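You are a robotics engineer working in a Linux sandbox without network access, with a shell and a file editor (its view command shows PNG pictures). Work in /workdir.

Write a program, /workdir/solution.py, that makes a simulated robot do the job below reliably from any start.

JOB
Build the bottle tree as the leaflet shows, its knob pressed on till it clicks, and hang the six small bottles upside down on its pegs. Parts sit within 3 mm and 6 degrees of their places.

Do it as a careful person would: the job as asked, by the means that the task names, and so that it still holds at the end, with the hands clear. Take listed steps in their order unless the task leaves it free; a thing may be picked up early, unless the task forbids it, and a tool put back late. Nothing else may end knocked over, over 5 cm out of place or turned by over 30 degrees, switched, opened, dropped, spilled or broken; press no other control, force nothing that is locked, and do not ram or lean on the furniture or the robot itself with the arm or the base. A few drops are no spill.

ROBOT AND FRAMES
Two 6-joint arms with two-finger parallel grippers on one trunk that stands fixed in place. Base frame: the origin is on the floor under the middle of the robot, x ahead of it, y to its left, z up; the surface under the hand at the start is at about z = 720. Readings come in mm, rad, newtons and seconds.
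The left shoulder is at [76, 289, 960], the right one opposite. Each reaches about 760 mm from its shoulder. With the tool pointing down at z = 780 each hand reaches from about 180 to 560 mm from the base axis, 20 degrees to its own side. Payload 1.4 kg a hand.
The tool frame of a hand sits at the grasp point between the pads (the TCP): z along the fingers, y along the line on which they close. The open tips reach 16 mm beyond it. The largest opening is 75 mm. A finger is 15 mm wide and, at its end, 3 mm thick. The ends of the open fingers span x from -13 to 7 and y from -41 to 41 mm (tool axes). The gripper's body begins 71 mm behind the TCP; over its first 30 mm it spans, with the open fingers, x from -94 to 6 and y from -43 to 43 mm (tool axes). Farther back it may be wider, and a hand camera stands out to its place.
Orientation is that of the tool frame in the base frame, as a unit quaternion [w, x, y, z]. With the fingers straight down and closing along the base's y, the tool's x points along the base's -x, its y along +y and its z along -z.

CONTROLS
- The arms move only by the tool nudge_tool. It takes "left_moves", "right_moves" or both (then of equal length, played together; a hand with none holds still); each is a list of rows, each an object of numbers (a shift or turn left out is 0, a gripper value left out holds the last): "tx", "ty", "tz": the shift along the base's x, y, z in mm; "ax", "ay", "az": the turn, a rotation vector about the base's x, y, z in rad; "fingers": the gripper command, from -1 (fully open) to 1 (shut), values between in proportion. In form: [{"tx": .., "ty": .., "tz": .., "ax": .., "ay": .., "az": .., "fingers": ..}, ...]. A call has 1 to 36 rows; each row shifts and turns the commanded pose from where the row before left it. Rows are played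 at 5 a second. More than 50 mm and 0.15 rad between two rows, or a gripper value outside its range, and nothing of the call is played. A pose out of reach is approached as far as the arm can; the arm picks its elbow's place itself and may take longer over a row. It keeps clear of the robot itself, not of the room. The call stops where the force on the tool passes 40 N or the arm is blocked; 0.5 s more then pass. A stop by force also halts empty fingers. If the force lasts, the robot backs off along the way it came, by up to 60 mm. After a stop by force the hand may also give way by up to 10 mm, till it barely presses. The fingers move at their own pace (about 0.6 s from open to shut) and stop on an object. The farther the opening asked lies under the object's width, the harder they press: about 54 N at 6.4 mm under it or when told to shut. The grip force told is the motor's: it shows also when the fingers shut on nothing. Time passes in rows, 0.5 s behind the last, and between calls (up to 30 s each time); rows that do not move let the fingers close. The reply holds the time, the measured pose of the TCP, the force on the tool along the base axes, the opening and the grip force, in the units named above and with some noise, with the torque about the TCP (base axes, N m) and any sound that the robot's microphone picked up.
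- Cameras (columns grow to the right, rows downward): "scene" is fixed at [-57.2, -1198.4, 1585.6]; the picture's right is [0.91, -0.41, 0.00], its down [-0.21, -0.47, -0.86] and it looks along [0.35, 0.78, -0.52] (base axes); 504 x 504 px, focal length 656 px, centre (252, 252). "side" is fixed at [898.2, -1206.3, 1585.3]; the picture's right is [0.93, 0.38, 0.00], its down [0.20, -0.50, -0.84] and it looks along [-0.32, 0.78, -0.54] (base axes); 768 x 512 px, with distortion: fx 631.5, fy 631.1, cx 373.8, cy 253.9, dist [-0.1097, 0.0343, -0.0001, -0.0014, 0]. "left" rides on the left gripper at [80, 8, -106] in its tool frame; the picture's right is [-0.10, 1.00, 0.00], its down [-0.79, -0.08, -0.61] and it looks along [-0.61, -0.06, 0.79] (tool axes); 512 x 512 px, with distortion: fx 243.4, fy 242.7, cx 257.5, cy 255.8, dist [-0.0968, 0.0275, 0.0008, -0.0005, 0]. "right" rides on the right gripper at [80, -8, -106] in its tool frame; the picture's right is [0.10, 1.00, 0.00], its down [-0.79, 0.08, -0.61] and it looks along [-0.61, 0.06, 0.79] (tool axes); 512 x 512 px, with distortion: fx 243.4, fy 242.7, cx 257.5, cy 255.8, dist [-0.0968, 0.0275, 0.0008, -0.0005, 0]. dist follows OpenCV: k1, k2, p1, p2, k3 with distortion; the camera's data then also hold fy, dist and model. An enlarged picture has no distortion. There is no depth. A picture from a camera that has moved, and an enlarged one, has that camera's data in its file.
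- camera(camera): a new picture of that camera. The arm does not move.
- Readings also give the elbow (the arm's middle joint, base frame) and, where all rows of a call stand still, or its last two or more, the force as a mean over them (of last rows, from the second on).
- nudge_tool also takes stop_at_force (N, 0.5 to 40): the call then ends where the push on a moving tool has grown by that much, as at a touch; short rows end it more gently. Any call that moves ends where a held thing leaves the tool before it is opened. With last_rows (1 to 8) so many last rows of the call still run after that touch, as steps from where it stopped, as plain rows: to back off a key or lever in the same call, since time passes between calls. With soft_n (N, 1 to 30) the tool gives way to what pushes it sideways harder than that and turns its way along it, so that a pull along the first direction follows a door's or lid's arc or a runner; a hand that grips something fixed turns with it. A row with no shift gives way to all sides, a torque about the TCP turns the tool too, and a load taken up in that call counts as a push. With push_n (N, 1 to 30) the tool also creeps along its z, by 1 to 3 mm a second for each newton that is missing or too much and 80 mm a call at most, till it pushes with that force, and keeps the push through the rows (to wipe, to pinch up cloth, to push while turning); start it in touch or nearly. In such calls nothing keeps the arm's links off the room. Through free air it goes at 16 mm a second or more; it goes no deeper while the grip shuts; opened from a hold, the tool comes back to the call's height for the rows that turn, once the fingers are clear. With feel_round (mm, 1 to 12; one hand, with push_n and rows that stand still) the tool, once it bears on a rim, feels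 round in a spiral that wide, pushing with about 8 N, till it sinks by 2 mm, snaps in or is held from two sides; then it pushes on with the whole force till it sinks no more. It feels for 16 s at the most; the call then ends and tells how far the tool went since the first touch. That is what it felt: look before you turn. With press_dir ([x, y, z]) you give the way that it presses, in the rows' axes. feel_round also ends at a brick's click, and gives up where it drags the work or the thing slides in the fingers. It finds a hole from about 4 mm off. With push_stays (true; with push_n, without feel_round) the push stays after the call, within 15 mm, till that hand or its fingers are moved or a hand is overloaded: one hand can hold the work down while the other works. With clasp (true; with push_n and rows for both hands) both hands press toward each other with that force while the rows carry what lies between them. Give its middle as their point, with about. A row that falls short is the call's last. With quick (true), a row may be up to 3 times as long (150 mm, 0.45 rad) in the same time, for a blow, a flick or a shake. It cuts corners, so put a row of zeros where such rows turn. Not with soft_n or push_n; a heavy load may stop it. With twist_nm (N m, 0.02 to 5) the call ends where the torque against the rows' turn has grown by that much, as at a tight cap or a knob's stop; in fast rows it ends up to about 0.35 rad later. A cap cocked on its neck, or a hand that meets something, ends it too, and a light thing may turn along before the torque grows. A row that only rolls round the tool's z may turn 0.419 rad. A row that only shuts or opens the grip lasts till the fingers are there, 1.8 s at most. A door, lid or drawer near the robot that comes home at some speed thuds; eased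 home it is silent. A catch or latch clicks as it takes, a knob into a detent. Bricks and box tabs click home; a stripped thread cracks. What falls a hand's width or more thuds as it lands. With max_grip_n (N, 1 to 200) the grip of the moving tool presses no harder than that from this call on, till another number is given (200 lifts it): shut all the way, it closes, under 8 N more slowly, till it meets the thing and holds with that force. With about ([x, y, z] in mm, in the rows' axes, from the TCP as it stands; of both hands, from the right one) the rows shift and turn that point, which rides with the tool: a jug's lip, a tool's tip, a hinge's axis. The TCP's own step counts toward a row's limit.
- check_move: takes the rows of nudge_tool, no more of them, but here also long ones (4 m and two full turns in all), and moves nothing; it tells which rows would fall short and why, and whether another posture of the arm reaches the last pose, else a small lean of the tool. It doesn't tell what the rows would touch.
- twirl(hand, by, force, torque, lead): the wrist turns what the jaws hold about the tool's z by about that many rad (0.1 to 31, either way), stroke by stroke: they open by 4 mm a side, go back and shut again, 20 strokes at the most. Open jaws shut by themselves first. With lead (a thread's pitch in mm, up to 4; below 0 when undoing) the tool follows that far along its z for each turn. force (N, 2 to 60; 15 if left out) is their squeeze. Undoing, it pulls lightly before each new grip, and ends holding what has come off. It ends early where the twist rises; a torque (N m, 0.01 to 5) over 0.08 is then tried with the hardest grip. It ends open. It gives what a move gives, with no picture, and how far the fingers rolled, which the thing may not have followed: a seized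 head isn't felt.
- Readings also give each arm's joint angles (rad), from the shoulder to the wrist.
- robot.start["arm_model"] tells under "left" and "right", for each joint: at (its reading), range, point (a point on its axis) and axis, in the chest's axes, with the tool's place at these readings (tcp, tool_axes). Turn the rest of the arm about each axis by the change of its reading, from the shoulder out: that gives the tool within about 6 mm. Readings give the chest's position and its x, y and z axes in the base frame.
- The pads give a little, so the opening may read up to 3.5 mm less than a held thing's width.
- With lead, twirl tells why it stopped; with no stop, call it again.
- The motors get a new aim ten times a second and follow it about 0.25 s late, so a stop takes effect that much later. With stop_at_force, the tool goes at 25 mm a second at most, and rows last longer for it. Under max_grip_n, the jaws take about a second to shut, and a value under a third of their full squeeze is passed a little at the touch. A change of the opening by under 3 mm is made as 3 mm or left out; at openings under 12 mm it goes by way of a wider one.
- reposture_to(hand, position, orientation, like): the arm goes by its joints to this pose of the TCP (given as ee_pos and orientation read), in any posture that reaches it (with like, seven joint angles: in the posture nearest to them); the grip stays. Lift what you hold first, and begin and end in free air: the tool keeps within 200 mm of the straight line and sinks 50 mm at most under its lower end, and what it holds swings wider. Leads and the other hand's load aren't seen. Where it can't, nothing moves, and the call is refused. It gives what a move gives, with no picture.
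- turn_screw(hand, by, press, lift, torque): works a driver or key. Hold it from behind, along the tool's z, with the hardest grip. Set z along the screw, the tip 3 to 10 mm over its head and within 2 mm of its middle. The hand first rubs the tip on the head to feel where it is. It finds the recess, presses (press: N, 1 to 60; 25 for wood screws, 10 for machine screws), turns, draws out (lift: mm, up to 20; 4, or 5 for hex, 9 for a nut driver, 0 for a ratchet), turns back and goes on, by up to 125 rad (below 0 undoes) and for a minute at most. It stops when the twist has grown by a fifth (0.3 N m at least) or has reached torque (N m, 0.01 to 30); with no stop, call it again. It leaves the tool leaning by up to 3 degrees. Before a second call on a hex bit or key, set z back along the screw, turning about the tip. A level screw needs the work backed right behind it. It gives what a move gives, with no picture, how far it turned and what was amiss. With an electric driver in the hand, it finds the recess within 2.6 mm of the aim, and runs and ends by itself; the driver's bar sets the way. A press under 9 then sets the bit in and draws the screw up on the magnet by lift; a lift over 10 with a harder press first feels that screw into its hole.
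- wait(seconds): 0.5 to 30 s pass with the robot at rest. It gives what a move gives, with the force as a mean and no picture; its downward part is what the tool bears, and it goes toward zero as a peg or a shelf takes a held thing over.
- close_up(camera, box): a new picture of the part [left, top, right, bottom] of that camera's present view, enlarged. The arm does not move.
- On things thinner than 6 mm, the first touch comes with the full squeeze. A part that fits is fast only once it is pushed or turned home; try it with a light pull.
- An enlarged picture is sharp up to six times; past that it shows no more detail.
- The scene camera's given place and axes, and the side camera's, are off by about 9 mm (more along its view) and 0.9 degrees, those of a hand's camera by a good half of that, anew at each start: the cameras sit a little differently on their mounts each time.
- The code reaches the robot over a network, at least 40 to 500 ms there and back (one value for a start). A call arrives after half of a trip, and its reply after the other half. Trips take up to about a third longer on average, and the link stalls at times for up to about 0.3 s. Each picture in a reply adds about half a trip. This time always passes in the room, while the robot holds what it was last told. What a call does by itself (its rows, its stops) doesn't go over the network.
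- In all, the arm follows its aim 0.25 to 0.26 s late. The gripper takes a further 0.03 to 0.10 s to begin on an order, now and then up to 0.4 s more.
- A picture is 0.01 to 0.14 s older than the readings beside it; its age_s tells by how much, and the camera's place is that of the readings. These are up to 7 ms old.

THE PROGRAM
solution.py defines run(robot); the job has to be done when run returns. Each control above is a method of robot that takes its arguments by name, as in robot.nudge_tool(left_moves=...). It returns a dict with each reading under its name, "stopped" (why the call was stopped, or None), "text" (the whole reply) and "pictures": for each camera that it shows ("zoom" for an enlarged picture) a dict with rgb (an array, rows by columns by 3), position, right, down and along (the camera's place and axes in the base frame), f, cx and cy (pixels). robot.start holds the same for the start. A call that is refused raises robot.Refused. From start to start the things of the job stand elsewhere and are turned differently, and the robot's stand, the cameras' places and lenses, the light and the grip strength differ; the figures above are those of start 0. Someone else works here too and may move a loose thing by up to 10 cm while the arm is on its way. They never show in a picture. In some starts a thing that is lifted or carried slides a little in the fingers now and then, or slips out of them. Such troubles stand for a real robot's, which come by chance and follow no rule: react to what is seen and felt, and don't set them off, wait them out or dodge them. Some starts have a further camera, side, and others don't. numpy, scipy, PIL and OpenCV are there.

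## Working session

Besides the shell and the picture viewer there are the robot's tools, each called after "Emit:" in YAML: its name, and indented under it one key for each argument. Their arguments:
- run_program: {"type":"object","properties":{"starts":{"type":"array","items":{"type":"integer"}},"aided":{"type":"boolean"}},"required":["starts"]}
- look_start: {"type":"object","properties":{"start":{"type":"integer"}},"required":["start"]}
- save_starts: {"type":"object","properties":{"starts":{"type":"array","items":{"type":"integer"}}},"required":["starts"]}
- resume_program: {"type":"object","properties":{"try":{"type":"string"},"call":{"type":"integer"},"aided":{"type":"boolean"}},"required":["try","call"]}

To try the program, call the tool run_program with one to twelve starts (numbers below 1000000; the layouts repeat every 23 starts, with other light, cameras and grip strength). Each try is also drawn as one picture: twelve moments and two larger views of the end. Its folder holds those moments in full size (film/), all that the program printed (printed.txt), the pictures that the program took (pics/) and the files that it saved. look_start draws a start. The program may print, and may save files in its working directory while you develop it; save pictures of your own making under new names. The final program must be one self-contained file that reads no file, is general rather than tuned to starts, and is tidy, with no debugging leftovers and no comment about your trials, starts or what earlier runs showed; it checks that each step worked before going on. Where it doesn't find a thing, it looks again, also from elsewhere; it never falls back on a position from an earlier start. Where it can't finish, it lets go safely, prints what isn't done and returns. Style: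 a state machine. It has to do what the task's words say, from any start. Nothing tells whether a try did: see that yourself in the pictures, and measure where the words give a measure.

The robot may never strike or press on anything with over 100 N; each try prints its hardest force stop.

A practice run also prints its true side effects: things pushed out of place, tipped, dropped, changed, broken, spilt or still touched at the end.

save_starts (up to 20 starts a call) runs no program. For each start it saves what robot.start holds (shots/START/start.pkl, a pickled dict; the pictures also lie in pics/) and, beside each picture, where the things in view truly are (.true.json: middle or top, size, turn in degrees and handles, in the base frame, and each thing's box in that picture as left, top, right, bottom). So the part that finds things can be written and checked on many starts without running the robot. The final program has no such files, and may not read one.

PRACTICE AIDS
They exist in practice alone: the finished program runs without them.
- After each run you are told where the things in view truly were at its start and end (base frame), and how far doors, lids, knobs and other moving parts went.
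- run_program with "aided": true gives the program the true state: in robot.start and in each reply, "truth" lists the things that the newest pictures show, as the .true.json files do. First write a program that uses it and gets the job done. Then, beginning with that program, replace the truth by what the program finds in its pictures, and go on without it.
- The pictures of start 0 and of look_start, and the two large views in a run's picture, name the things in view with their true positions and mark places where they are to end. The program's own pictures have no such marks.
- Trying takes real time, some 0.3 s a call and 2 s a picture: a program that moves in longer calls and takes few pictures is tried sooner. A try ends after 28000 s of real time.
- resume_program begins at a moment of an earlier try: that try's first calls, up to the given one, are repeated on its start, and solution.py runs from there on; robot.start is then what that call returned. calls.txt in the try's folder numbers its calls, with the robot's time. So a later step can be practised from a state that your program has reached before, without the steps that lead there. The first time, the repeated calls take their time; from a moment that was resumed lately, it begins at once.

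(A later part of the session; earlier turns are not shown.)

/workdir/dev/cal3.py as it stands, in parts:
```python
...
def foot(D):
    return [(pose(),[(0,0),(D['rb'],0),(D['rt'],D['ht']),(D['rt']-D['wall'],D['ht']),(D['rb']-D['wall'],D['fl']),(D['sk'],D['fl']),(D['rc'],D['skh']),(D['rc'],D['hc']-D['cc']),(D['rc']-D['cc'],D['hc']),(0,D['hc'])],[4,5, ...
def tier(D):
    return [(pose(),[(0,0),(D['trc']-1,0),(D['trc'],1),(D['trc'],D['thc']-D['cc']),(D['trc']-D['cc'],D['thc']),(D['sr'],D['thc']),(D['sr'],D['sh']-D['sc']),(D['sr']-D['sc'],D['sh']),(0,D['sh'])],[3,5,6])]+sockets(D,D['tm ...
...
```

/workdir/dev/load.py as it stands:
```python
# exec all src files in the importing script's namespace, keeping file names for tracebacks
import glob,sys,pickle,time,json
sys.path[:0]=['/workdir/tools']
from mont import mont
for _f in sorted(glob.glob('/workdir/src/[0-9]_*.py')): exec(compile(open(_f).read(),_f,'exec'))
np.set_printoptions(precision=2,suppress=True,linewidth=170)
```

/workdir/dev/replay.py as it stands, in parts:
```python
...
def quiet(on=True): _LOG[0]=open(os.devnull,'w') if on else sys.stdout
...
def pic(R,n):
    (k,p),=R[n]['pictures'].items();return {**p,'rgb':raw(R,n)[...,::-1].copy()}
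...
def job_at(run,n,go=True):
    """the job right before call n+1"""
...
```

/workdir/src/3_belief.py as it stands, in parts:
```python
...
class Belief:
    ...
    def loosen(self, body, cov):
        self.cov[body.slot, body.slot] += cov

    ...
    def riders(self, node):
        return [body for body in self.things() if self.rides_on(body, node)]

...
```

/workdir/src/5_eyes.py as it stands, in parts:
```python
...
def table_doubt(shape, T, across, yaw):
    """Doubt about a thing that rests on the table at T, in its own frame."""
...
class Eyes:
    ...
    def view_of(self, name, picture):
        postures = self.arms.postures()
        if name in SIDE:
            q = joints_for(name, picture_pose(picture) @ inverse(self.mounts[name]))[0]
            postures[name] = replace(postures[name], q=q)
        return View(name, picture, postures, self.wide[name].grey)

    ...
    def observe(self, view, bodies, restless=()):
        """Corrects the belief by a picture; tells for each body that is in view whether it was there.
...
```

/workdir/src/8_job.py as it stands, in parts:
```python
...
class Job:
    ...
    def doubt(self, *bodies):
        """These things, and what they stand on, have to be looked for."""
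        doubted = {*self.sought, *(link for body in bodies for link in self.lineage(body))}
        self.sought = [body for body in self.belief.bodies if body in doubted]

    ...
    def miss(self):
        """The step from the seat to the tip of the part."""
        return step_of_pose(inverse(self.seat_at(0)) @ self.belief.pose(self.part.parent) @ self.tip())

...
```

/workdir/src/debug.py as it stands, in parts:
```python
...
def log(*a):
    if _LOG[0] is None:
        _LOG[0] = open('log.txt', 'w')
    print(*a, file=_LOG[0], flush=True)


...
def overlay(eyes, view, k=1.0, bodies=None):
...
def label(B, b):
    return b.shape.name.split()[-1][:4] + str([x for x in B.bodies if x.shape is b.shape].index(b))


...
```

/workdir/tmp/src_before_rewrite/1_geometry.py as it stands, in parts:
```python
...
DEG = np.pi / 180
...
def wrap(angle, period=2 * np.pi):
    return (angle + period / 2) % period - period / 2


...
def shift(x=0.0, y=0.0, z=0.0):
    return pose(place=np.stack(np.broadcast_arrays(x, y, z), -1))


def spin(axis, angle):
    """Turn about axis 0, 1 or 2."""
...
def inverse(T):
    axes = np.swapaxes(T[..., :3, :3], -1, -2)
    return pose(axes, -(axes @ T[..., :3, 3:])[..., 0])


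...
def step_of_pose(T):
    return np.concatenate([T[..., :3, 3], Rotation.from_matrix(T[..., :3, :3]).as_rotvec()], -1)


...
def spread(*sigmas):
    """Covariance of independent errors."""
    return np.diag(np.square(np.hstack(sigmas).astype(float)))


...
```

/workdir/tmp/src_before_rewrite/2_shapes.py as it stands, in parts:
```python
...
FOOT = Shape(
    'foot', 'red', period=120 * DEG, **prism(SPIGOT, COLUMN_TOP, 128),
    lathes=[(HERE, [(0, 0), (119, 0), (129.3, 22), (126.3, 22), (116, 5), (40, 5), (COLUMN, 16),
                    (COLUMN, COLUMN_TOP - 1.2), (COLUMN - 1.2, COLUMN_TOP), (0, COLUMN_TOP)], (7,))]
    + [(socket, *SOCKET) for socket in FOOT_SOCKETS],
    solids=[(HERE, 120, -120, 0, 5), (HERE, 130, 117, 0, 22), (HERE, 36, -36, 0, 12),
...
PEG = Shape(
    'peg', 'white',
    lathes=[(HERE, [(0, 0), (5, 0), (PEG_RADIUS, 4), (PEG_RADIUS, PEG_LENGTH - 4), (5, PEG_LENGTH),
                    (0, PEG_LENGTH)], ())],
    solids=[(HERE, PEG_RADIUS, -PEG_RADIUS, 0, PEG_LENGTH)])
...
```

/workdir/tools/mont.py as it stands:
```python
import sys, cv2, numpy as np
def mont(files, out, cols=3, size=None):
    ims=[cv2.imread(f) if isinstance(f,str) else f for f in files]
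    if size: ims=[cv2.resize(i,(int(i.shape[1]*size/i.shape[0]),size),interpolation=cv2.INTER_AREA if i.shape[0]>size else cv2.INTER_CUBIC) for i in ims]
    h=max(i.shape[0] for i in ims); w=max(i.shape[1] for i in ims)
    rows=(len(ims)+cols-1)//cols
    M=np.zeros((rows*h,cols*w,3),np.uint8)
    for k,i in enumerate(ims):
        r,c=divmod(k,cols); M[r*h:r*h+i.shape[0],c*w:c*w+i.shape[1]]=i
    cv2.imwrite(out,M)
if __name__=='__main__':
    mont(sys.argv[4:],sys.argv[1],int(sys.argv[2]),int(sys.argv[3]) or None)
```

View /workdir/runs/013_start6/film.png

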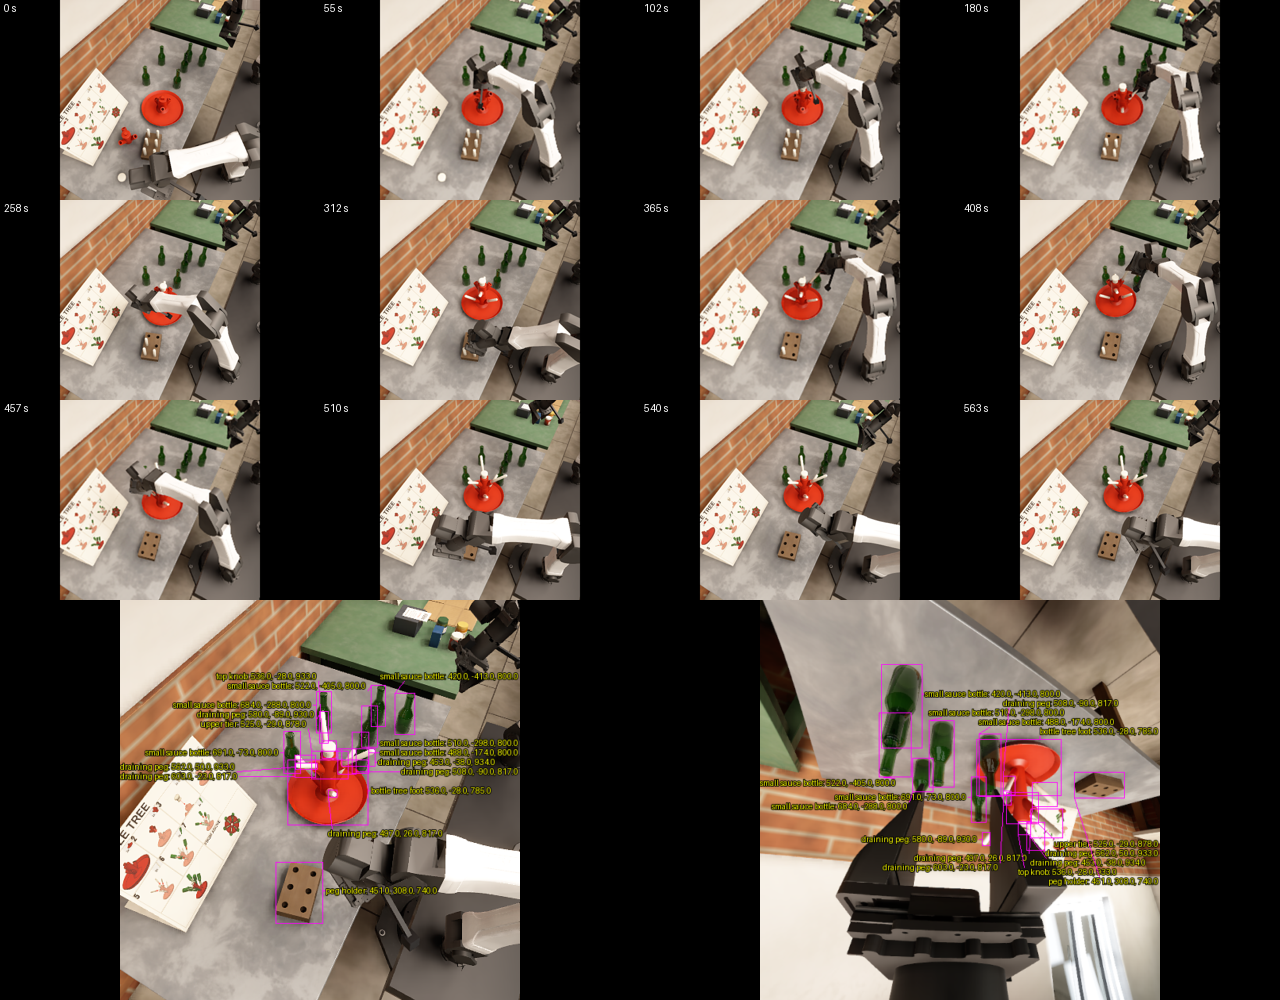

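```bash
cd /workdir && sed -n '127,161p;290,336p' runs/013_start6/log.txt | sed 's/bott[0-9]:q[0-9.sd]* //g' | cut -c1-200
```

```text
== approach @84 t123 cpu25 left peg1
  #85 t125 nudge l10 p[450.6 169.  886.2] F[-0.2 -1.7  3.5] w14.0 g57.7
  #86 look left f243 foot0:q0.79e(5,0,-0) hold0:q0.99 tier0:q0.76 knob0:q0.76 peg0:q0.93 peg1:q0.90d3e(1,3,-3) peg2:q0.93 peg3:q0.84 peg4:q0.94
  miss [ 0.6 -0.6 58.4  0.  -0.6  0. ] sd [0.5 0.7 0.4]
  #87 t128 nudge l6 p[458.3 155.6 873.5] F[ 0.5 -0.5  3.4] w13.8 g56.9
  #88 look right f1332 foot0:q0.76e(5,0,-0) tier0:q0.90 peg1:q0.65s10e(4,1,1)
  #89 look scene f2745 foot0:q0.92s13e(5,0,-0) tier0:q0.86
  #90 look side f3796 foot0:q0.85s12e(5,0,-0) tier0:q0.91 knob0:q0.95 peg1:q1.00e(4,1,-1)
  #91 look left f747 foot0:q0.89e(5,0,-0) tier0:q0.86 peg1:q0.92e(3,1,-1)
  #92 t131 nudge l2 p[457.3 154.6 867.5] F[-2.7  2.3  0.8] w13.8 g57.4
  #93 t132 nudge l2 p[456.6 154.3 867.4] F[-0.9  1.2  0.1] w13.8 g56.8
  #94 t134 nudge l2 p[456.1 153.1 867.3] F[0.2 0.8 0.1] w13.8 g56.7
  trim [-3.8 -3.9  7.9 -0.7  0.6  0.2] -> [0.4 0.2 2.  0.2 0.1 0.4]
  #95 look left f749 foot0:q0.95e(5,0,-0) tier0:q0.92 peg1:q0.92e(3,1,-1)
  miss [ 0.6  0.7 33.8  0.2  0.   0.4] sd [0.2 0.3 0.2]
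== enter @95 t134 cpu27 
  #96 t136 nudge l5 p[460.7 147.4 859.1] F[-4.1  2.4  2. ] w13.8 g56.6
  #97 look left f710 foot0:q0.94e(4,0,-0) tier0:q0.67s13 peg1:q0.85e(4,1,1)
  miss [ 0.1 -0.7 23.2  0.1  0.1  0.5] sd [0.2 0.5 0.4]
== insert @97 t136 cpu27 
  #98 t138 nudge l7 p[467.2 134.  840.9] F[-6.2  5.2  4.3] w13.8 g57.3
  miss [-0.5 -1.  -0.1  0.   0.2  0.6] sd [0.8 0.8 0.5]
  rub c[0 0] r0.0 F4.2
  #99 t142 nudge l13 p[467.7 132.6 840.6] F[-7.2  4.6  6.5] w13.8 g56.3
  #100 t143 nudge l2 p[468.4 133.7 840.9] F[-1.3  0.5 -0.9] w13.8 g56.1
  miss [-1.8 -1.9 -0.9 -0.3  0.5  0.5] sd [1.4 1.8 1.1]
== release @100 t143 cpu27 
  #101 t144 nudge l2 p[468.4 133.7 840.9] F[0.1 0.  0. ] w13.8 g58.0
  #102 t145 nudge l1 p[468.5 133.9 840.9] F[-0.6  0.5  0.1] w38.9 g0.0
  #103 t147 nudge l7 p[420.7 152.6 890.1] F[ 5.  -3.  -1.5] w38.9 g0.0
== check @103 t147 cpu27 
  #104 look left f243 foot0:q0.93e(4,1,0) hold0:q1.00 tier0:q0.70 knob0:q0.79 peg0:q0.89 peg1:q0.57 peg2:q0.90 peg3:q0.92 peg4:q0.95
  #105 look right f1342 foot0:q0.82e(4,1,0) tier0:q0.89 peg1:q0.71
  #106 look left f572 foot0:q0.78e(4,1,0) tier0:q0.90 peg1:q0.49s14
  miss [-0.  -0.   0.5 -0.2  0.5 -0. ] sd [0.1 0.1 0.3]
== approach @191 t267 cpu40 left peg2
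  #192 t270 nudge l11 p[459.7 167.  989.5] F[6.  0.5 1.6] w13.8 g57.4
  #193 look left f243 foot0:q0.94e(4,0,-0) tier0:q0.90 knob0:q0.88 peg2:q0.90s11d3e(4,1,-3) peg3:q0.96
  miss [ 2.4 -3.5 57.4 -1.9 -1.  -0.1] sd [0.4 0.7 0.4]
  #194 t273 nudge l6 p[463.6 154.1 973.7] F[-1.3  1.6  1.7] w13.8 g56.9
  #195 look right f1343 foot0:q1.00e(4,0,-0) tier0:q0.84 knob0:q0.22 peg1:q1.00s10 peg2:q0.67e(4,-0,-2)
  #196 look scene f2745 foot0:q0.85e(4,0,0) tier0:q0.68s11 knob0:q0.83 peg3:q0.60
  #197 look side f3746 foot0:q0.92e(4,0,-0) tier0:q0.88 knob0:q0.88 peg0:q0.96s23 peg1:q0.92s17 peg3:q1.00 peg2:q0.90s11e(4,0,-2)
  #198 look left f761 foot0:q0.92e(4,0,-0) tier0:q0.87s15 knob0:q0.93 peg3:q0.92s13 peg2:q0.91e(4,-0,-3)
  #199 t276 nudge l2 p[465.9 154.1 970.6] F[-0.1  0.   3. ] w13.8 g56.7
  #200 t277 nudge l2 p[466.2 154.1 971. ] F[-0.8  1.7 -0.4] w13.8 g57.0
  #201 t278 nudge l2 p[465.  151.3 970.3] F[-2.5  0.7 -0.4] w13.8 g57.2
  trim [-1.6 -1.9  6.2  0.3  0.2 -0.7] -> [-0.2 -0.   0.7  0.8 -0.1 -1.5]
  #202 look left f750 foot0:q0.92e(4,0,-0) tier0:q0.84s9 knob0:q0.86 peg3:q0.94s9 peg2:q0.88e(5,-0,-1)
  miss [ 0.1  0.3 32.8  0.8 -0.2 -1.7] sd [0.2 0.3 0.3]
== enter @202 t278 cpu42 
  #203 t281 nudge l5 p[467.3 145.3 961.7] F[-0.7  0.6  3.4] w13.8 g57.1
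  #204 look left f709 foot0:q0.93e(4,0,-0) tier0:q0.87 knob0:q0.91 peg3:q0.89 peg2:q0.83e(5,-1,-1)
  miss [-0.7 -0.9 22.3 -0.   0.3 -0.3] sd [0.2 0.4 0.3]
== insert @204 t281 cpu42 
  #205 t283 nudge l7 p[481.4 132.  958.6] F[-2.8  3.6  6.9] w13.8 g57.2
  miss [-13.3 -15.1   8.9  -2.4   2.   -1.5] sd [0.7 0.8 0.5]
  rub c[0 0] r1.2 F4.2
  #206 t287 nudge l13 p[481.9 131.  958.7] F[-2.8  4.3  7.7] w13.8 g56.9
  #207 t288 nudge l2 p[482.5 131.5 960. ] F[0.  1.8 1.7] w13.8 g57.2
  miss [-15.4 -16.    8.8  -2.5   2.3  -1.4] sd [1.4 1.7 1.1]
  #208 look left f602 foot0:q0.05e(-9,16,-0) tier0:q0.11 knob0:q0.14 peg3:q0.30s15 peg2:q0.84s14e(6,-1,-1)
  miss [-15.4 -15.3   8.8  -2.5   2.4  -1.4] sd [1.4 1.7 1.1]
  rub c[0 0] r1.2 F7.8
  #209 t292 nudge l13 p[484.2 126.5 957.8] F[-2.7  4.   7.9] w13.8 g57.0
  #210 t293 nudge l2 p[485.3 127.2 958.8] F[-1.7  1.2  1. ] w13.8 g57.4
  miss [-19.5 -18.1   5.2  -2.8   3.   -1.6] sd [1.8 2.3 1.6]
  #211 look left f583 foot0:q0.09e(-12,21,-0) tier0:q0.10 knob0:q0.16 peg3:q0.33s16 peg2:q0.79s13e(6,-1,-0)
  miss [-19.6 -17.8   5.6  -2.8   3.1  -1.8] sd [1.8 2.3 1.6]
  rub c[0 0] r1.2 F12.0
  #212 t297 nudge l13 p[488.  119.5 955.8] F[-4.  6.  9.] w13.8 g56.8
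  #213 t298 nudge l2 p[489.2 120.4 957.4] F[-1.5  1.2  0.4] w13.8 g57.5
  miss [-26.4 -20.3  -0.9  -3.    4.4  -2.1] sd [2.2 2.7 1.9]
== release @213 t298 cpu43 
  #214 t299 nudge l2 p[489.3 120.5 957.5] F[-0.1  1.   1.2] w13.8 g57.2
  #215 t300 nudge l1 p[489.3 120.5 957.5] F[ 1.4  0.9 -0.7] w38.9 g0.1
  #216 t302 nudge l7 p[437.4 151.7 994.3] F[ 4.5 -2.1  0.3] w38.9 g0.0
== check @216 t302 cpu43 
  #217 look left f243 foot0:q0.81s14d35e(4,0,0) tier0:q0.87d35 knob0:q0.88d35 peg2:q0.52d36 peg3:q0.94d40
  #218 look right f1352 tier0:q0.90 peg1:q1.00 peg2:q0.19
  #219 look left f588 foot0:q0.90e(4,-0,0) tier0:q0.91 knob0:q0.91 peg2:q0.25 peg3:q0.79s15
  !! SETBACK the peg is not where it was
```

```bash
cd /workdir && cat > tools/ins.py <<'EOF'
import sys,re
for run in sys.argv[1:]:
    print(run);cur=None;out=[]
    for l in open(f'/workdir/runs/{run}/log.txt'):
        if l.startswith('=='):
            st=l.split()[1]
            if st=='approach':
                if out: print('  ',*out)
                out=[l.split()[2],l.split()[-2][0],l.split()[-1]];pre=None
            elif st=='enter': out+=['pre',last]
            elif st in('insert','release','regrip'): out.append(st[:3].upper())
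            cur=st
        elif l.startswith('  miss'):
            v=[float(x) for x in re.findall(r'-?\d+\.\d*',l.split('sd')[0])];last='(%.0f,%.0f,%.0f|%.0f,%.0f)'%tuple(v[:5])
            if cur in('enter','insert','check') and (not out or out[-1]!=last): out.append(last)
        elif l.startswith('  rub'): out.append('R'+l.split('F')[-1].strip())
        elif 'SETBACK' in l and cur in('enter','insert','check','approach'): out.append('!!')
    print('  ',*out)
EOF
python tools/ins.py 013_start6 013_start103 013_start101 013_start0 | sed 's/-0\([,|)]\)/0\1/g' | cut -c1-250 | awk 'NR<=36'
```

```text
013_start6
   @23 l tier0 pre (1,0,26|0,-1) (0,0,14|0,0) INS (0,0,-1|0,0) R5.2 (0,0,0|0,0) REL (0,0,-1|0,0)
   @54 l knob0 pre (-1,0,16|0,1) (0,0,6|0,0) INS (1,1,0|0,0) R11.5 REL (0,0,0|0,0)
   @84 l peg1 pre (1,1,34|0,0) (0,-1,23|0,0) INS (0,-1,0|0,0) R4.2 (-2,-2,-1|0,0) REL (0,0,0|0,0)
   @114 l peg0 pre (1,0,34|0,2) (0,0,23|0,0) INS (-1,-1,-1|-1,0) R4.2 (-1,0,-1|-1,0) REL (0,0,0|0,-1)
   @159 l peg3 pre (1,0,36|0,-1) (0,0,25|-1,0) R4.5 (0,2,15|0,0) INS (0,0,0|0,0) R4.2 (-1,-2,0|-1,0) REL (0,0,0|0,0)
   @191 l peg2 pre (0,0,33|1,0) (-1,-1,22|0,0) INS (-13,-15,9|-2,2) R4.2 (-15,-16,9|-2,2) (-15,-15,9|-2,2) R7.8 (-20,-18,5|-3,3) (-20,-18,6|-3,3) R12.0 (-26,-20,-1|-3,4) REL !!
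   @260 l peg5 pre (2,-2,23|-4,-3) (1,-2,22|-2,0) INS (20,-11,13|-6,-3) R4.2 (28,-18,10|-8,-4) R7.8 (46,-22,-2|-10,-6) REL (0,0,3|0,-1) REG
   @337 l peg4 pre (0,0,28|0,2) (-2,1,24|0,-1) INS (15,-11,15|-1,-5) R4.2 (16,-13,15|-2,-5) (15,-13,16|-2,-5) R7.8 (21,-25,7|-4,-5) R12.0 (27,-45,-7|-6,-5) REL !!
013_start103
   @22 l tier0 pre (0,0,21|0,0) (0,1,12|0,0) INS (0,0,-1|0,0) R5.2 (-1,-2,-2|-1,0) REL (0,0,-1|0,0)
   @75 r knob0 pre (-2,-1,18|-1,0) (0,0,8|0,0) INS (1,2,1|1,0) R11.5 REL (0,0,0|0,0)
   @108 l peg0 pre (-1,1,34|0,0) (-1,-5,27|0,0) R4.5 (-1,-5,27|0,0) R4.5 (-3,-5,27|0,1) R4.5 (-5,-5,28|0,1) !!
   @129 l peg0 pre (0,1,34|0,0) (0,-1,23|0,0) INS (-1,-1,-1|0,0) R4.2 (-3,-2,-3|-1,1) REL (0,0,0|0,1)
   @159 r peg1 pre (0,0,37|-2,1) (1,0,23|0,0) INS (0,0,-1|0,0) R4.2 (1,0,-2|0,0) REL (0,0,0|0,-1)
   @204 l peg3 pre (0,0,30|0,1) (0,0,22|0,0) INS (-1,-1,-1|0,0) R4.2 (-2,-1,-3|-1,1) REL (0,0,0|0,1)
   @234 l peg2 pre (0,0,32|0,1) (1,0,24|0,0) INS (-3,-17,9|-2,1) R4.2 (-4,-19,8|-3,1) (-4,-19,12|-3,1) R7.8 (-4,-19,5|-3,1) (-3,-15,8|-3,1) R12.0 (-5,-18,1|-4,2) REL (0,0,0|0,0)
   @269 r peg5 !!
   @275 r peg5 !!
   @281 r peg5 !!
   @287 r peg5 !!
   @293 r peg5 !!
   @299 r peg5 !!
   @305 r peg5 !!
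   @311 r peg5 !!
   @317 r peg5 !!
   @323 r peg5 !!
013_start101
   @23 l tier0 pre (0,0,21|1,0) (0,0,12|0,0) INS (-1,-1,-1|0,1) R5.2 (-1,-1,-1|0,0) REL (0,0,-1|0,0)
   @50 l knob0 pre (0,0,16|-1,1) (0,0,4|0,0) INS (0,0,1|0,0) R11.5 (0,0,1|0,0) R21.4 REL (0,0,0|0,0)
   @79 l peg0 pre (0,-1,34|0,1) (1,-1,24|0,0) INS (0,0,-1|0,0) R4.2 (-1,-1,-1|0,0) REL (0,0,0|0,1)
   @106 l peg1 pre (0,-1,34|0,0) (0,0,22|0,0) INS (0,0,-1|0,0) R4.2 (1,1,-1|0,0) REL (0,0,0|1,-1)
   @134 l peg3 pre (0,-1,29|1,0) (1,0,21|0,0) INS (1,0,0|0,0) R4.2 (1,0,0|0,0) REL (0,0,0|1,0)
   @163 l peg2 pre (0,0,33|1,0) (0,-2,22|0,0) INS (-2,-3,1|0,0) R4.2 (-2,-3,-2|0,0) REL (0,0,1|0,0)
   @195 l peg4 pre (0,1,28|-3,-2) (1,0,23|0,0) INS (3,-2,21|-3,-1) R4.2 (3,-1,21|-3,-1) (1,-2,22|-4,-2) R7.8 (1,-2,22|-4,-2) R12.0 (2,-1,16|-4,-2) (1,-1,17|-4,-1) !!
   @219 l peg4 pre (-6,-15,39|-3,2) (4,-10,29|-2,1) !!
```

```bash
cd /workdir && python tools/ins.py 013_start0 | sed 's/-0\([,|)]\)/0\1/g' | cut -c1-250 | head -9; grep -n "insert @" runs/013_start101/log.txt | tail -2; awk '/== approach @163/,/== release/' runs/013_start101/log.txt | tail -12 | cut -c1-170;  awk '/== approach @195/,/== recover/' runs/013_start101/log.txt | sed 's/bott[0-9]:q[0-9.sd]* //g'| cut -c1-170
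```

```text
013_start0
   @24 l tier0 pre (0,1,25|0,0) (-1,1,13|0,0) INS (-1,0,0|0,0) R5.2 (0,-2,0|-1,0) REL (0,0,0|0,0)
   @50 l knob0 pre (1,0,17|0,1) (0,0,3|0,0) INS (1,0,0|0,0) R11.5 (1,0,0|0,0) R21.4 REL (0,0,0|0,0)
   @83 r peg1 pre (0,0,32|0,0) (0,0,22|0,0) INS (0,0,0|0,0) R4.2 (2,0,0|0,-1) REL (0,0,1|1,0)
   @112 l peg0 pre (0,0,35|1,0) (1,0,23|0,0) INS (0,0,0|0,0) R4.2 (0,1,-1|0,0) REL (0,0,0|0,-1)
   @145 l peg2 pre (2,-1,31|1,0) (3,-3,27|0,0) R4.5 (0,-5,27|-1,0) R4.5 (-1,-5,27|-1,1) R4.5 (-2,-5,27|-1,2) !!
   @169 l peg2 pre (1,0,32|1,0) (0,0,20|0,0) INS (-1,0,-1|0,0) R4.2 (-1,0,-2|0,0) REL (0,0,0|0,1)
   @198 r peg3 pre (1,0,33|1,0) (0,1,24|0,0) INS (4,-2,23|-2,-3) R4.2 (4,-4,23|-2,-3) (4,-2,24|-2,-4) R7.8 (5,-3,24|-3,-4) (4,-2,24|-3,-4) R12.0 (4,-5,23|-3,-4) (5,-3,24|-4,-4) !!
   @221 r peg3 pre (0,0,31|0,2) (0,-1,22|0,1) INS (6,-5,16|-1,-3) R4.2 (7,-6,16|-1,-4) (8,-5,16|-1,-3) R7.8 (8,-7,16|-2,-4) (8,-6,16|-2,-4) R12.0 (0,-16,6|-3,-2) (0,-17,6|-2,-2) !!
278:== insert @178 t238 cpu41 
325:== insert @208 t277 cpu47 
== enter @176 t236 cpu41 
  #177 t238 nudge l5 p[338.2 236.6 961. ] F[3.  1.2 1.2] w13.9 g58.8
  #178 look left f745 foot0:q0.93e(1,-8,-0) tier0:q0.89 knob0:q0.91 peg0:q0.74 peg2:q0.87e(3,-7,-0)
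  miss [-0.5 -1.7 22.3 -0.3  0.1 -0.5] sd [0.3 0.5 0.3]
== insert @178 t238 cpu41 
  #179 t241 nudge l7 p[347.8 225.5 944.6] F[-3.   3.5  7.1] w13.9 g59.0
  miss [-2.2 -3.   0.9 -0.3  0.1 -0.4] sd [0.7 0.8 0.5]
  rub c[0 0] r0.0 F4.2
  #180 t244 nudge l13 p[348.6 223.7 941.9] F[-3.   3.3  6.5] w13.9 g59.0
  #181 t245 nudge l2 p[348.7 224.1 942.3] F[-1.6  2.3  1.3] w13.9 g58.8
  miss [-2.4 -2.6 -2.3 -0.4  0.1 -0.4] sd [1.4 1.8 1.1]
== release @181 t245 cpu41 
== approach @195 t261 cpu44 left peg4
  #196 t267 nudge l21 p[345.4  50.1 994.3] F[ 3.  -6.8  1.5] w13.9 g58.9
  #197 look left f243 foot0:q0.86d11e(2,-7,0) tier0:q0.88s10d11 knob0:q0.82d11 peg1:q1.00d11 peg3:q1.00d11 peg4:q0.90d5e(3,-6,-2)
  miss [-7.1  9.1 55.1  6.5  1.2 -0.3] sd [0.4 0.8 0.7]
  #198 t270 nudge l6 p[355.8  60.  980.8] F[ 3.2 -6.9  0.9] w13.9 g59.0
  #199 look right f1260 foot0:q0.94s8e(1,-7,0) tier0:q0.88 knob0:q0.61 peg1:q0.97s11 peg2:q0.98 peg3:q0.84 peg4:q0.98s16d6e(-0,-5,1)
  #200 look scene f2808 foot0:q0.98e(1,-7,1) tier0:q0.88 knob0:q0.98 peg2:q1.00 peg3:q1.00s10 peg4:q0.98s15d2e(-1,-6,2)
  #201 look side f2572 foot0:q0.99e(1,-7,0) tier0:q0.81 knob0:q0.54 peg1:q0.97 peg2:q0.94 peg3:q0.95 peg4:q0.98e(-0,-6,1)
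  #202 look left f743 foot0:q0.96s9e(1,-7,0) tier0:q0.92s11 knob0:q0.97 peg3:q0.84 peg4:q0.96s26e(-0,-6,1)
  #203 t273 nudge l2 p[358.   69.  971.5] F[-0.4  0.2  1.4] w13.9 g58.7
  #204 t274 nudge l2 p[356.   66.  972.7] F[0.6 0.3 0.7] w13.9 g59.0
  #205 t275 nudge l2 p[356.6  66.2 972.5] F[ 0.2  0.5 -0.7] w13.9 g59.0
  trim [ 0.3 -7.2  8.8 -5.9 -1.8  0.1] -> [-0.2  0.4 -3.3 -3.  -2.1 -3.1]
  #206 look left f746 foot0:q0.93e(1,-7,0) tier0:q0.90 knob0:q0.98 peg3:q0.79 peg4:q0.98s18e(1,-7,-0)
  miss [-0.3  1.  28.4 -2.8 -2.1 -3.2] sd [0.2 0.3 0.3]
== enter @206 t275 cpu47 
  #207 t277 nudge l6 p[364.4  67.3 967.9] F[-4.3  5.  -3.1] w13.9 g58.5
  #208 look left f739 foot0:q0.92e(1,-8,0) tier0:q0.89 knob0:q0.97 peg3:q0.84 peg4:q0.95e(1,-8,-0)
  miss [ 0.8 -0.  23.2 -0.3 -0.3  0. ] sd [0.2 0.4 0.3]
== insert @208 t277 cpu47 
  #209 t280 nudge l7 p[364.6  70.4 967.1] F[-3.4 -8.8  9.5] w13.9 g59.5
  miss [ 2.6 -1.5 20.6 -3.  -0.9  0.4] sd [0.6 0.7 0.6]
  rub c[0 0] r1.2 F4.2
  #210 t283 nudge l13 p[363.9  70.7 967.5] F[ 1.1 -8.3  5.8] w13.9 g59.0
  #211 t284 nudge l2 p[363.7  70.  967.9] F[-2.9  1.   0.7] w13.9 g59.3
  miss [ 2.7 -1.2 21.3 -3.3 -1.   0.3] sd [1.6 1.6 1.1]
  #212 look left f716 foot0:q0.94d2e(2,-7,0) tier0:q0.92s36d2 knob0:q0.94d2 peg3:q0.91s43d3 peg4:q0.95e(1,-7,1)
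  miss [ 1.3 -1.7 22.2 -3.8 -1.5 -0.6] sd [0.2 0.4 0.3]
  rub c[0 0] r1.2 F7.8
  #213 t288 nudge l13 p[363.9  71.3 967.4] F[-2.  -8.   7.6] w13.9 g59.2
  #214 t288 nudge l2 p[363.6  70.8 967.7] F[-2.6  0.3  0.5] w13.9 g58.7
  miss [ 1.2 -1.6 22.  -4.  -1.7 -0.6] sd [1.5 1.6 1. ]
  #215 look left f712 foot0:q0.95e(1,-6,0) tier0:q0.92s31 knob0:q0.94 peg3:q0.94s46 peg4:q0.96e(1,-6,0)
  miss [ 1.  -1.7 22.  -4.2 -1.9 -1.2] sd [0.2 0.4 0.3]
  rub c[0 0] r1.2 F12.0
  #216 t292 nudge l13 p[365.   76.1 962.9] F[-2.3 -6.9  7. ] w13.9 g58.9
  #217 t293 nudge l2 p[364.9  75.1 963.7] F[-1.7 -2.1  3.6] w13.9 g58.9
  miss [ 1.6 -0.8 16.2 -4.5 -1.7 -0.8] sd [1.5 1.6 1. ]
  #218 look left f703 foot0:q0.92e(1,-7,0) tier0:q0.92s12 knob0:q0.92 peg3:q0.96s32 peg4:q0.94e(2,-6,1)
  miss [ 1.  -1.3 16.7 -4.1 -1.4 -0.2] sd [0.2 0.4 0.3]
  !! SETBACK the peg does not go home
== recover @218 t293 cpu48 
```

```bash
cd /workdir && python tools/mont.py tmp/m1.png 3 512 runs/013_start6/ov/{197,202,204,208,218,219}.jpg
```

```text
(no output)
```

View /workdir/tmp/m1.png

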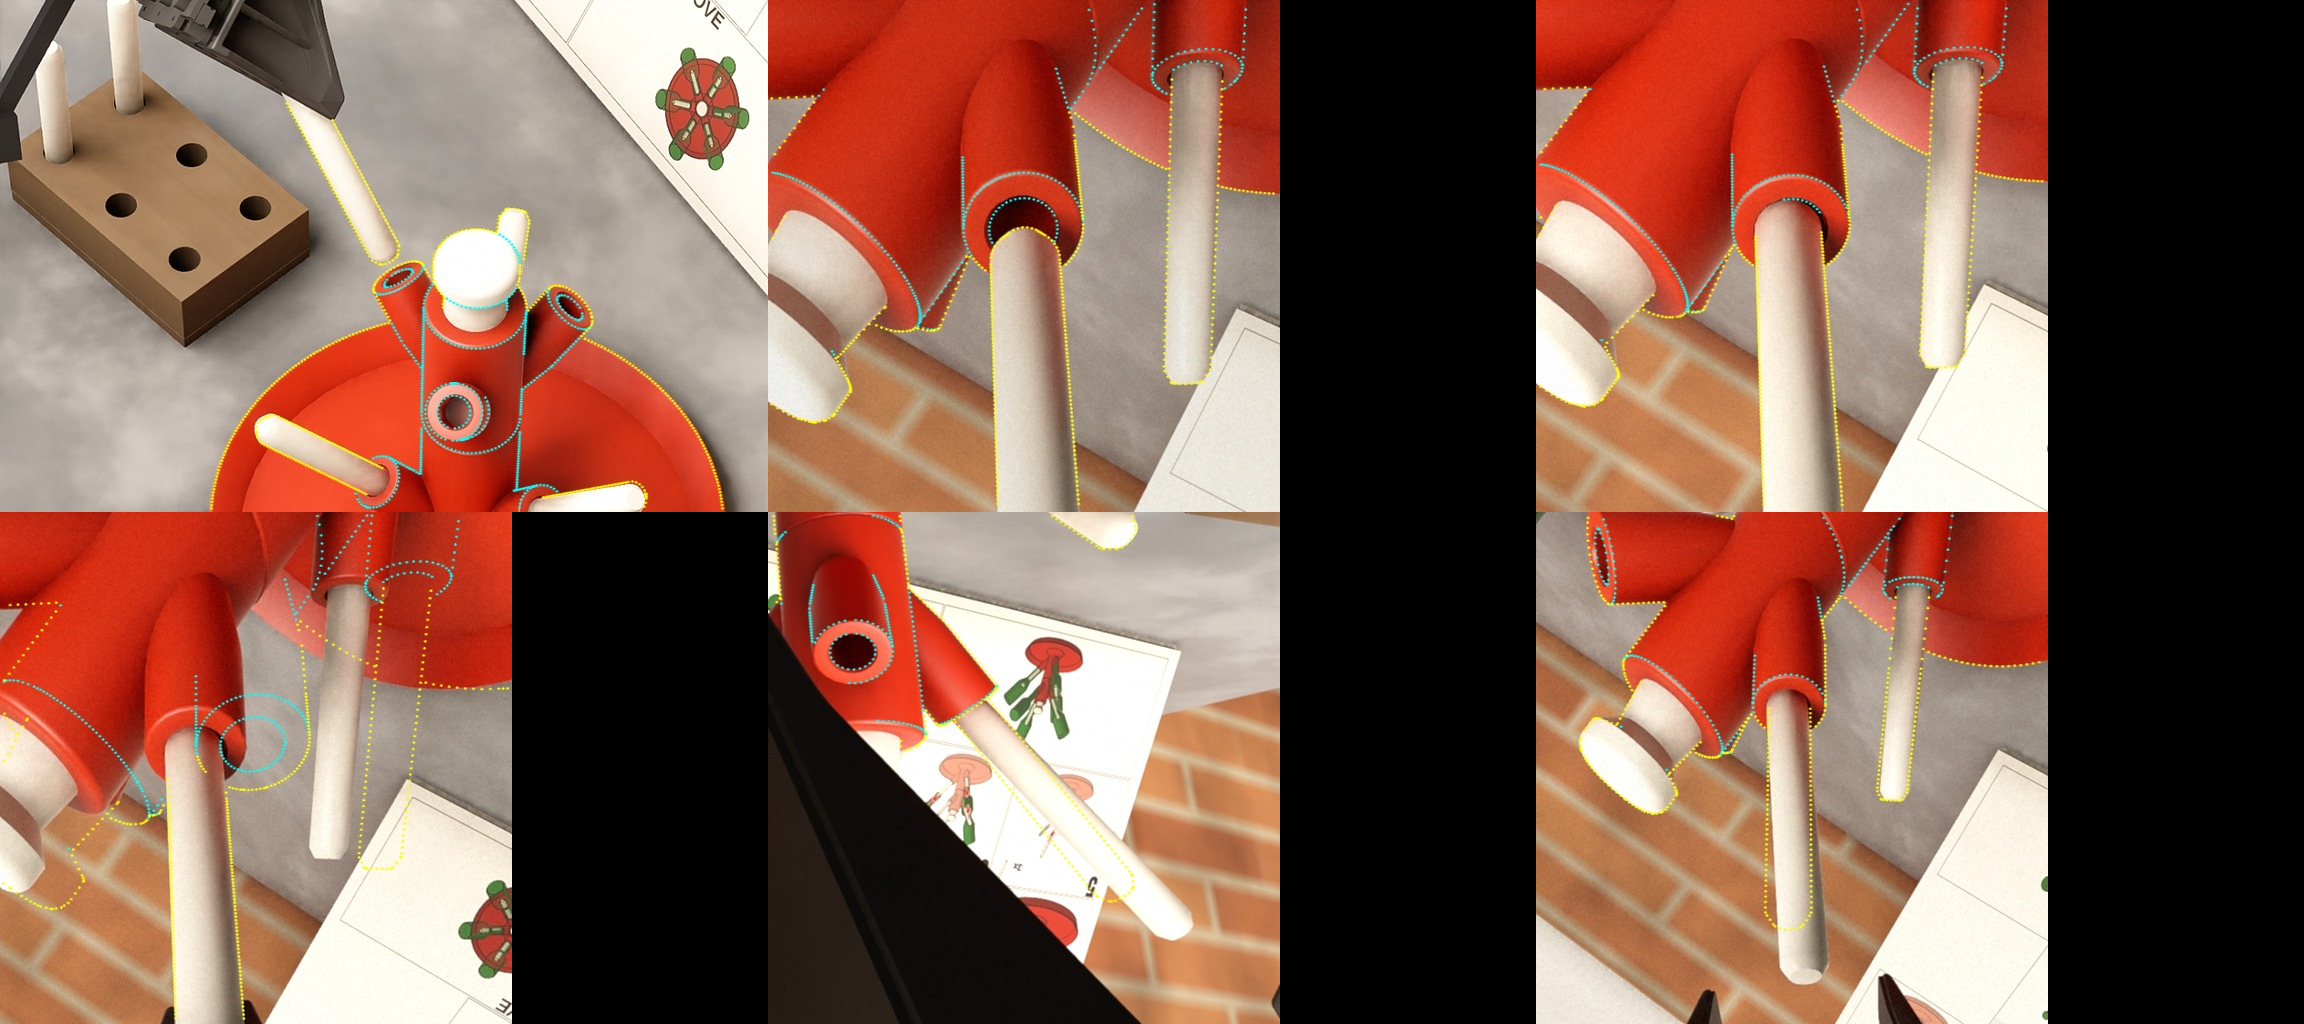

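```bash
cd /workdir/dev && cat > tmp_a.py <<'EOF'
from replay import *
quiet()
def free_fit(run,n):
    J,r=job_at(run,n-1);E=J.eyes;B=J.belief;R=r.R
    cam=R[n]['call'][1]['camera'];v=E.view_of(cam,pic(R,n))
    B.loosen(J.foot,table_doubt(FOOT,J.foot.local,4,0.04))
    B.loosen(J.tier,spread(.5,.5,.5,.02,.02,.06));B.loosen(J.part,spread(.5,.5,.5,.01,.01,.001))
    for _ in range(2): f=E.observe(v,[J.foot]+[b for b in B.riders(J.foot) if b.parent is J.foot and b.shape is PEG]+[J.tier,J.knob,J.part])
    st=step_of_pose(inverse(shift(z=110)@spin(2,60*DEG))@J.tier.local);st[3:]/=DEG;st[5]=wrap(st[5],120)
    m=J.miss();m[3:]/=DEG
    print(run,n,cam,'tier rel',st,'sd',np.sqrt(np.diag(B.doubt(J.foot,J.tier)))[3:]/DEG,'miss',m,{label(B,b):round(x.quality,2) for b,x in f.items()})
    return overlay(E,v,1.5)
ims=[free_fit('013_start101',n) for n in (206,208,212,215,218)]+[free_fit('013_start101',178)]
mont(ims,'/workdir/tmp/m1.png',3)
EOF
python tmp_a.py
```

```text
013_start101 206 left tier rel [-0.1  0.4 -1.4  0.5  0.4  0.5] sd [0.1 0.1 0.2] miss [-0.7  1.7 28.5 -3.2 -2.8 -3.1] {'foot0': np.float64(0.91), 'peg3': np.float64(0.74), 'tier0': np.float64(0.9), 'knob0': np.float64(0.98), 'peg4': np.float64(0.99)}
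013_start101 208 left tier rel [-0.   0.2 -1.5  0.5  0.6  0.2] sd [0.1 0.1 0.2] miss [ 0.4  0.7 23.4 -0.2 -0.9  0. ] {'foot0': np.float64(0.93), 'peg3': np.float64(0.84), 'tier0': np.float64(0.9), 'knob0': np.float64(0.94), 'peg4': np.float64(0.95)}
013_start101 212 left tier rel [ 0.2  0.1 -1.4  0.4  0.4  2.1] sd [0.1 0.2 0.2] miss [ 0.4 -0.7 22.5 -4.5 -2.4 -1.6] {'foot0': np.float64(0.96), 'peg3': np.float64(0.88), 'tier0': np.float64(0.92), 'knob0': np.float64(0.97), 'peg4': np.float64(0.96)}
013_start101 215 left tier rel [ 0.1 -0.2 -1.3  0.3  0.1  2.1] sd [0.1 0.2 0.2] miss [ 0.6 -0.4 22.4 -4.8 -2.4 -1.6] {'foot0': np.float64(0.95), 'peg3': np.float64(0.86), 'tier0': np.float64(0.92), 'knob0': np.float64(0.98), 'peg4': np.float64(0.96)}
013_start101 218 left tier rel [ 0.3  0.3 -1.5  0.3  0.4  1.5] sd [0.1 0.2 0.2] miss [ 0.4 -0.5 17.4 -4.7 -2.1 -0.8] {'foot0': np.float64(0.95), 'peg3': np.float64(0.93), 'tier0': np.float64(0.93), 'knob0': np.float64(0.92), 'peg4': np.float64(0.95)}
013_start101 178 left tier rel [-0.1  0.4 -1.1  0.7  0.2  0. ] sd [0.1 0.2 0.3] miss [-0.5 -1.  22.6 -0.5  0.3 -0.6] {'foot0': np.float64(0.93), 'peg0': np.float64(0.74), 'tier0': np.float64(0.9), 'knob0': np.float64(0.91), 'peg2': np.float64(0.87)}
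```

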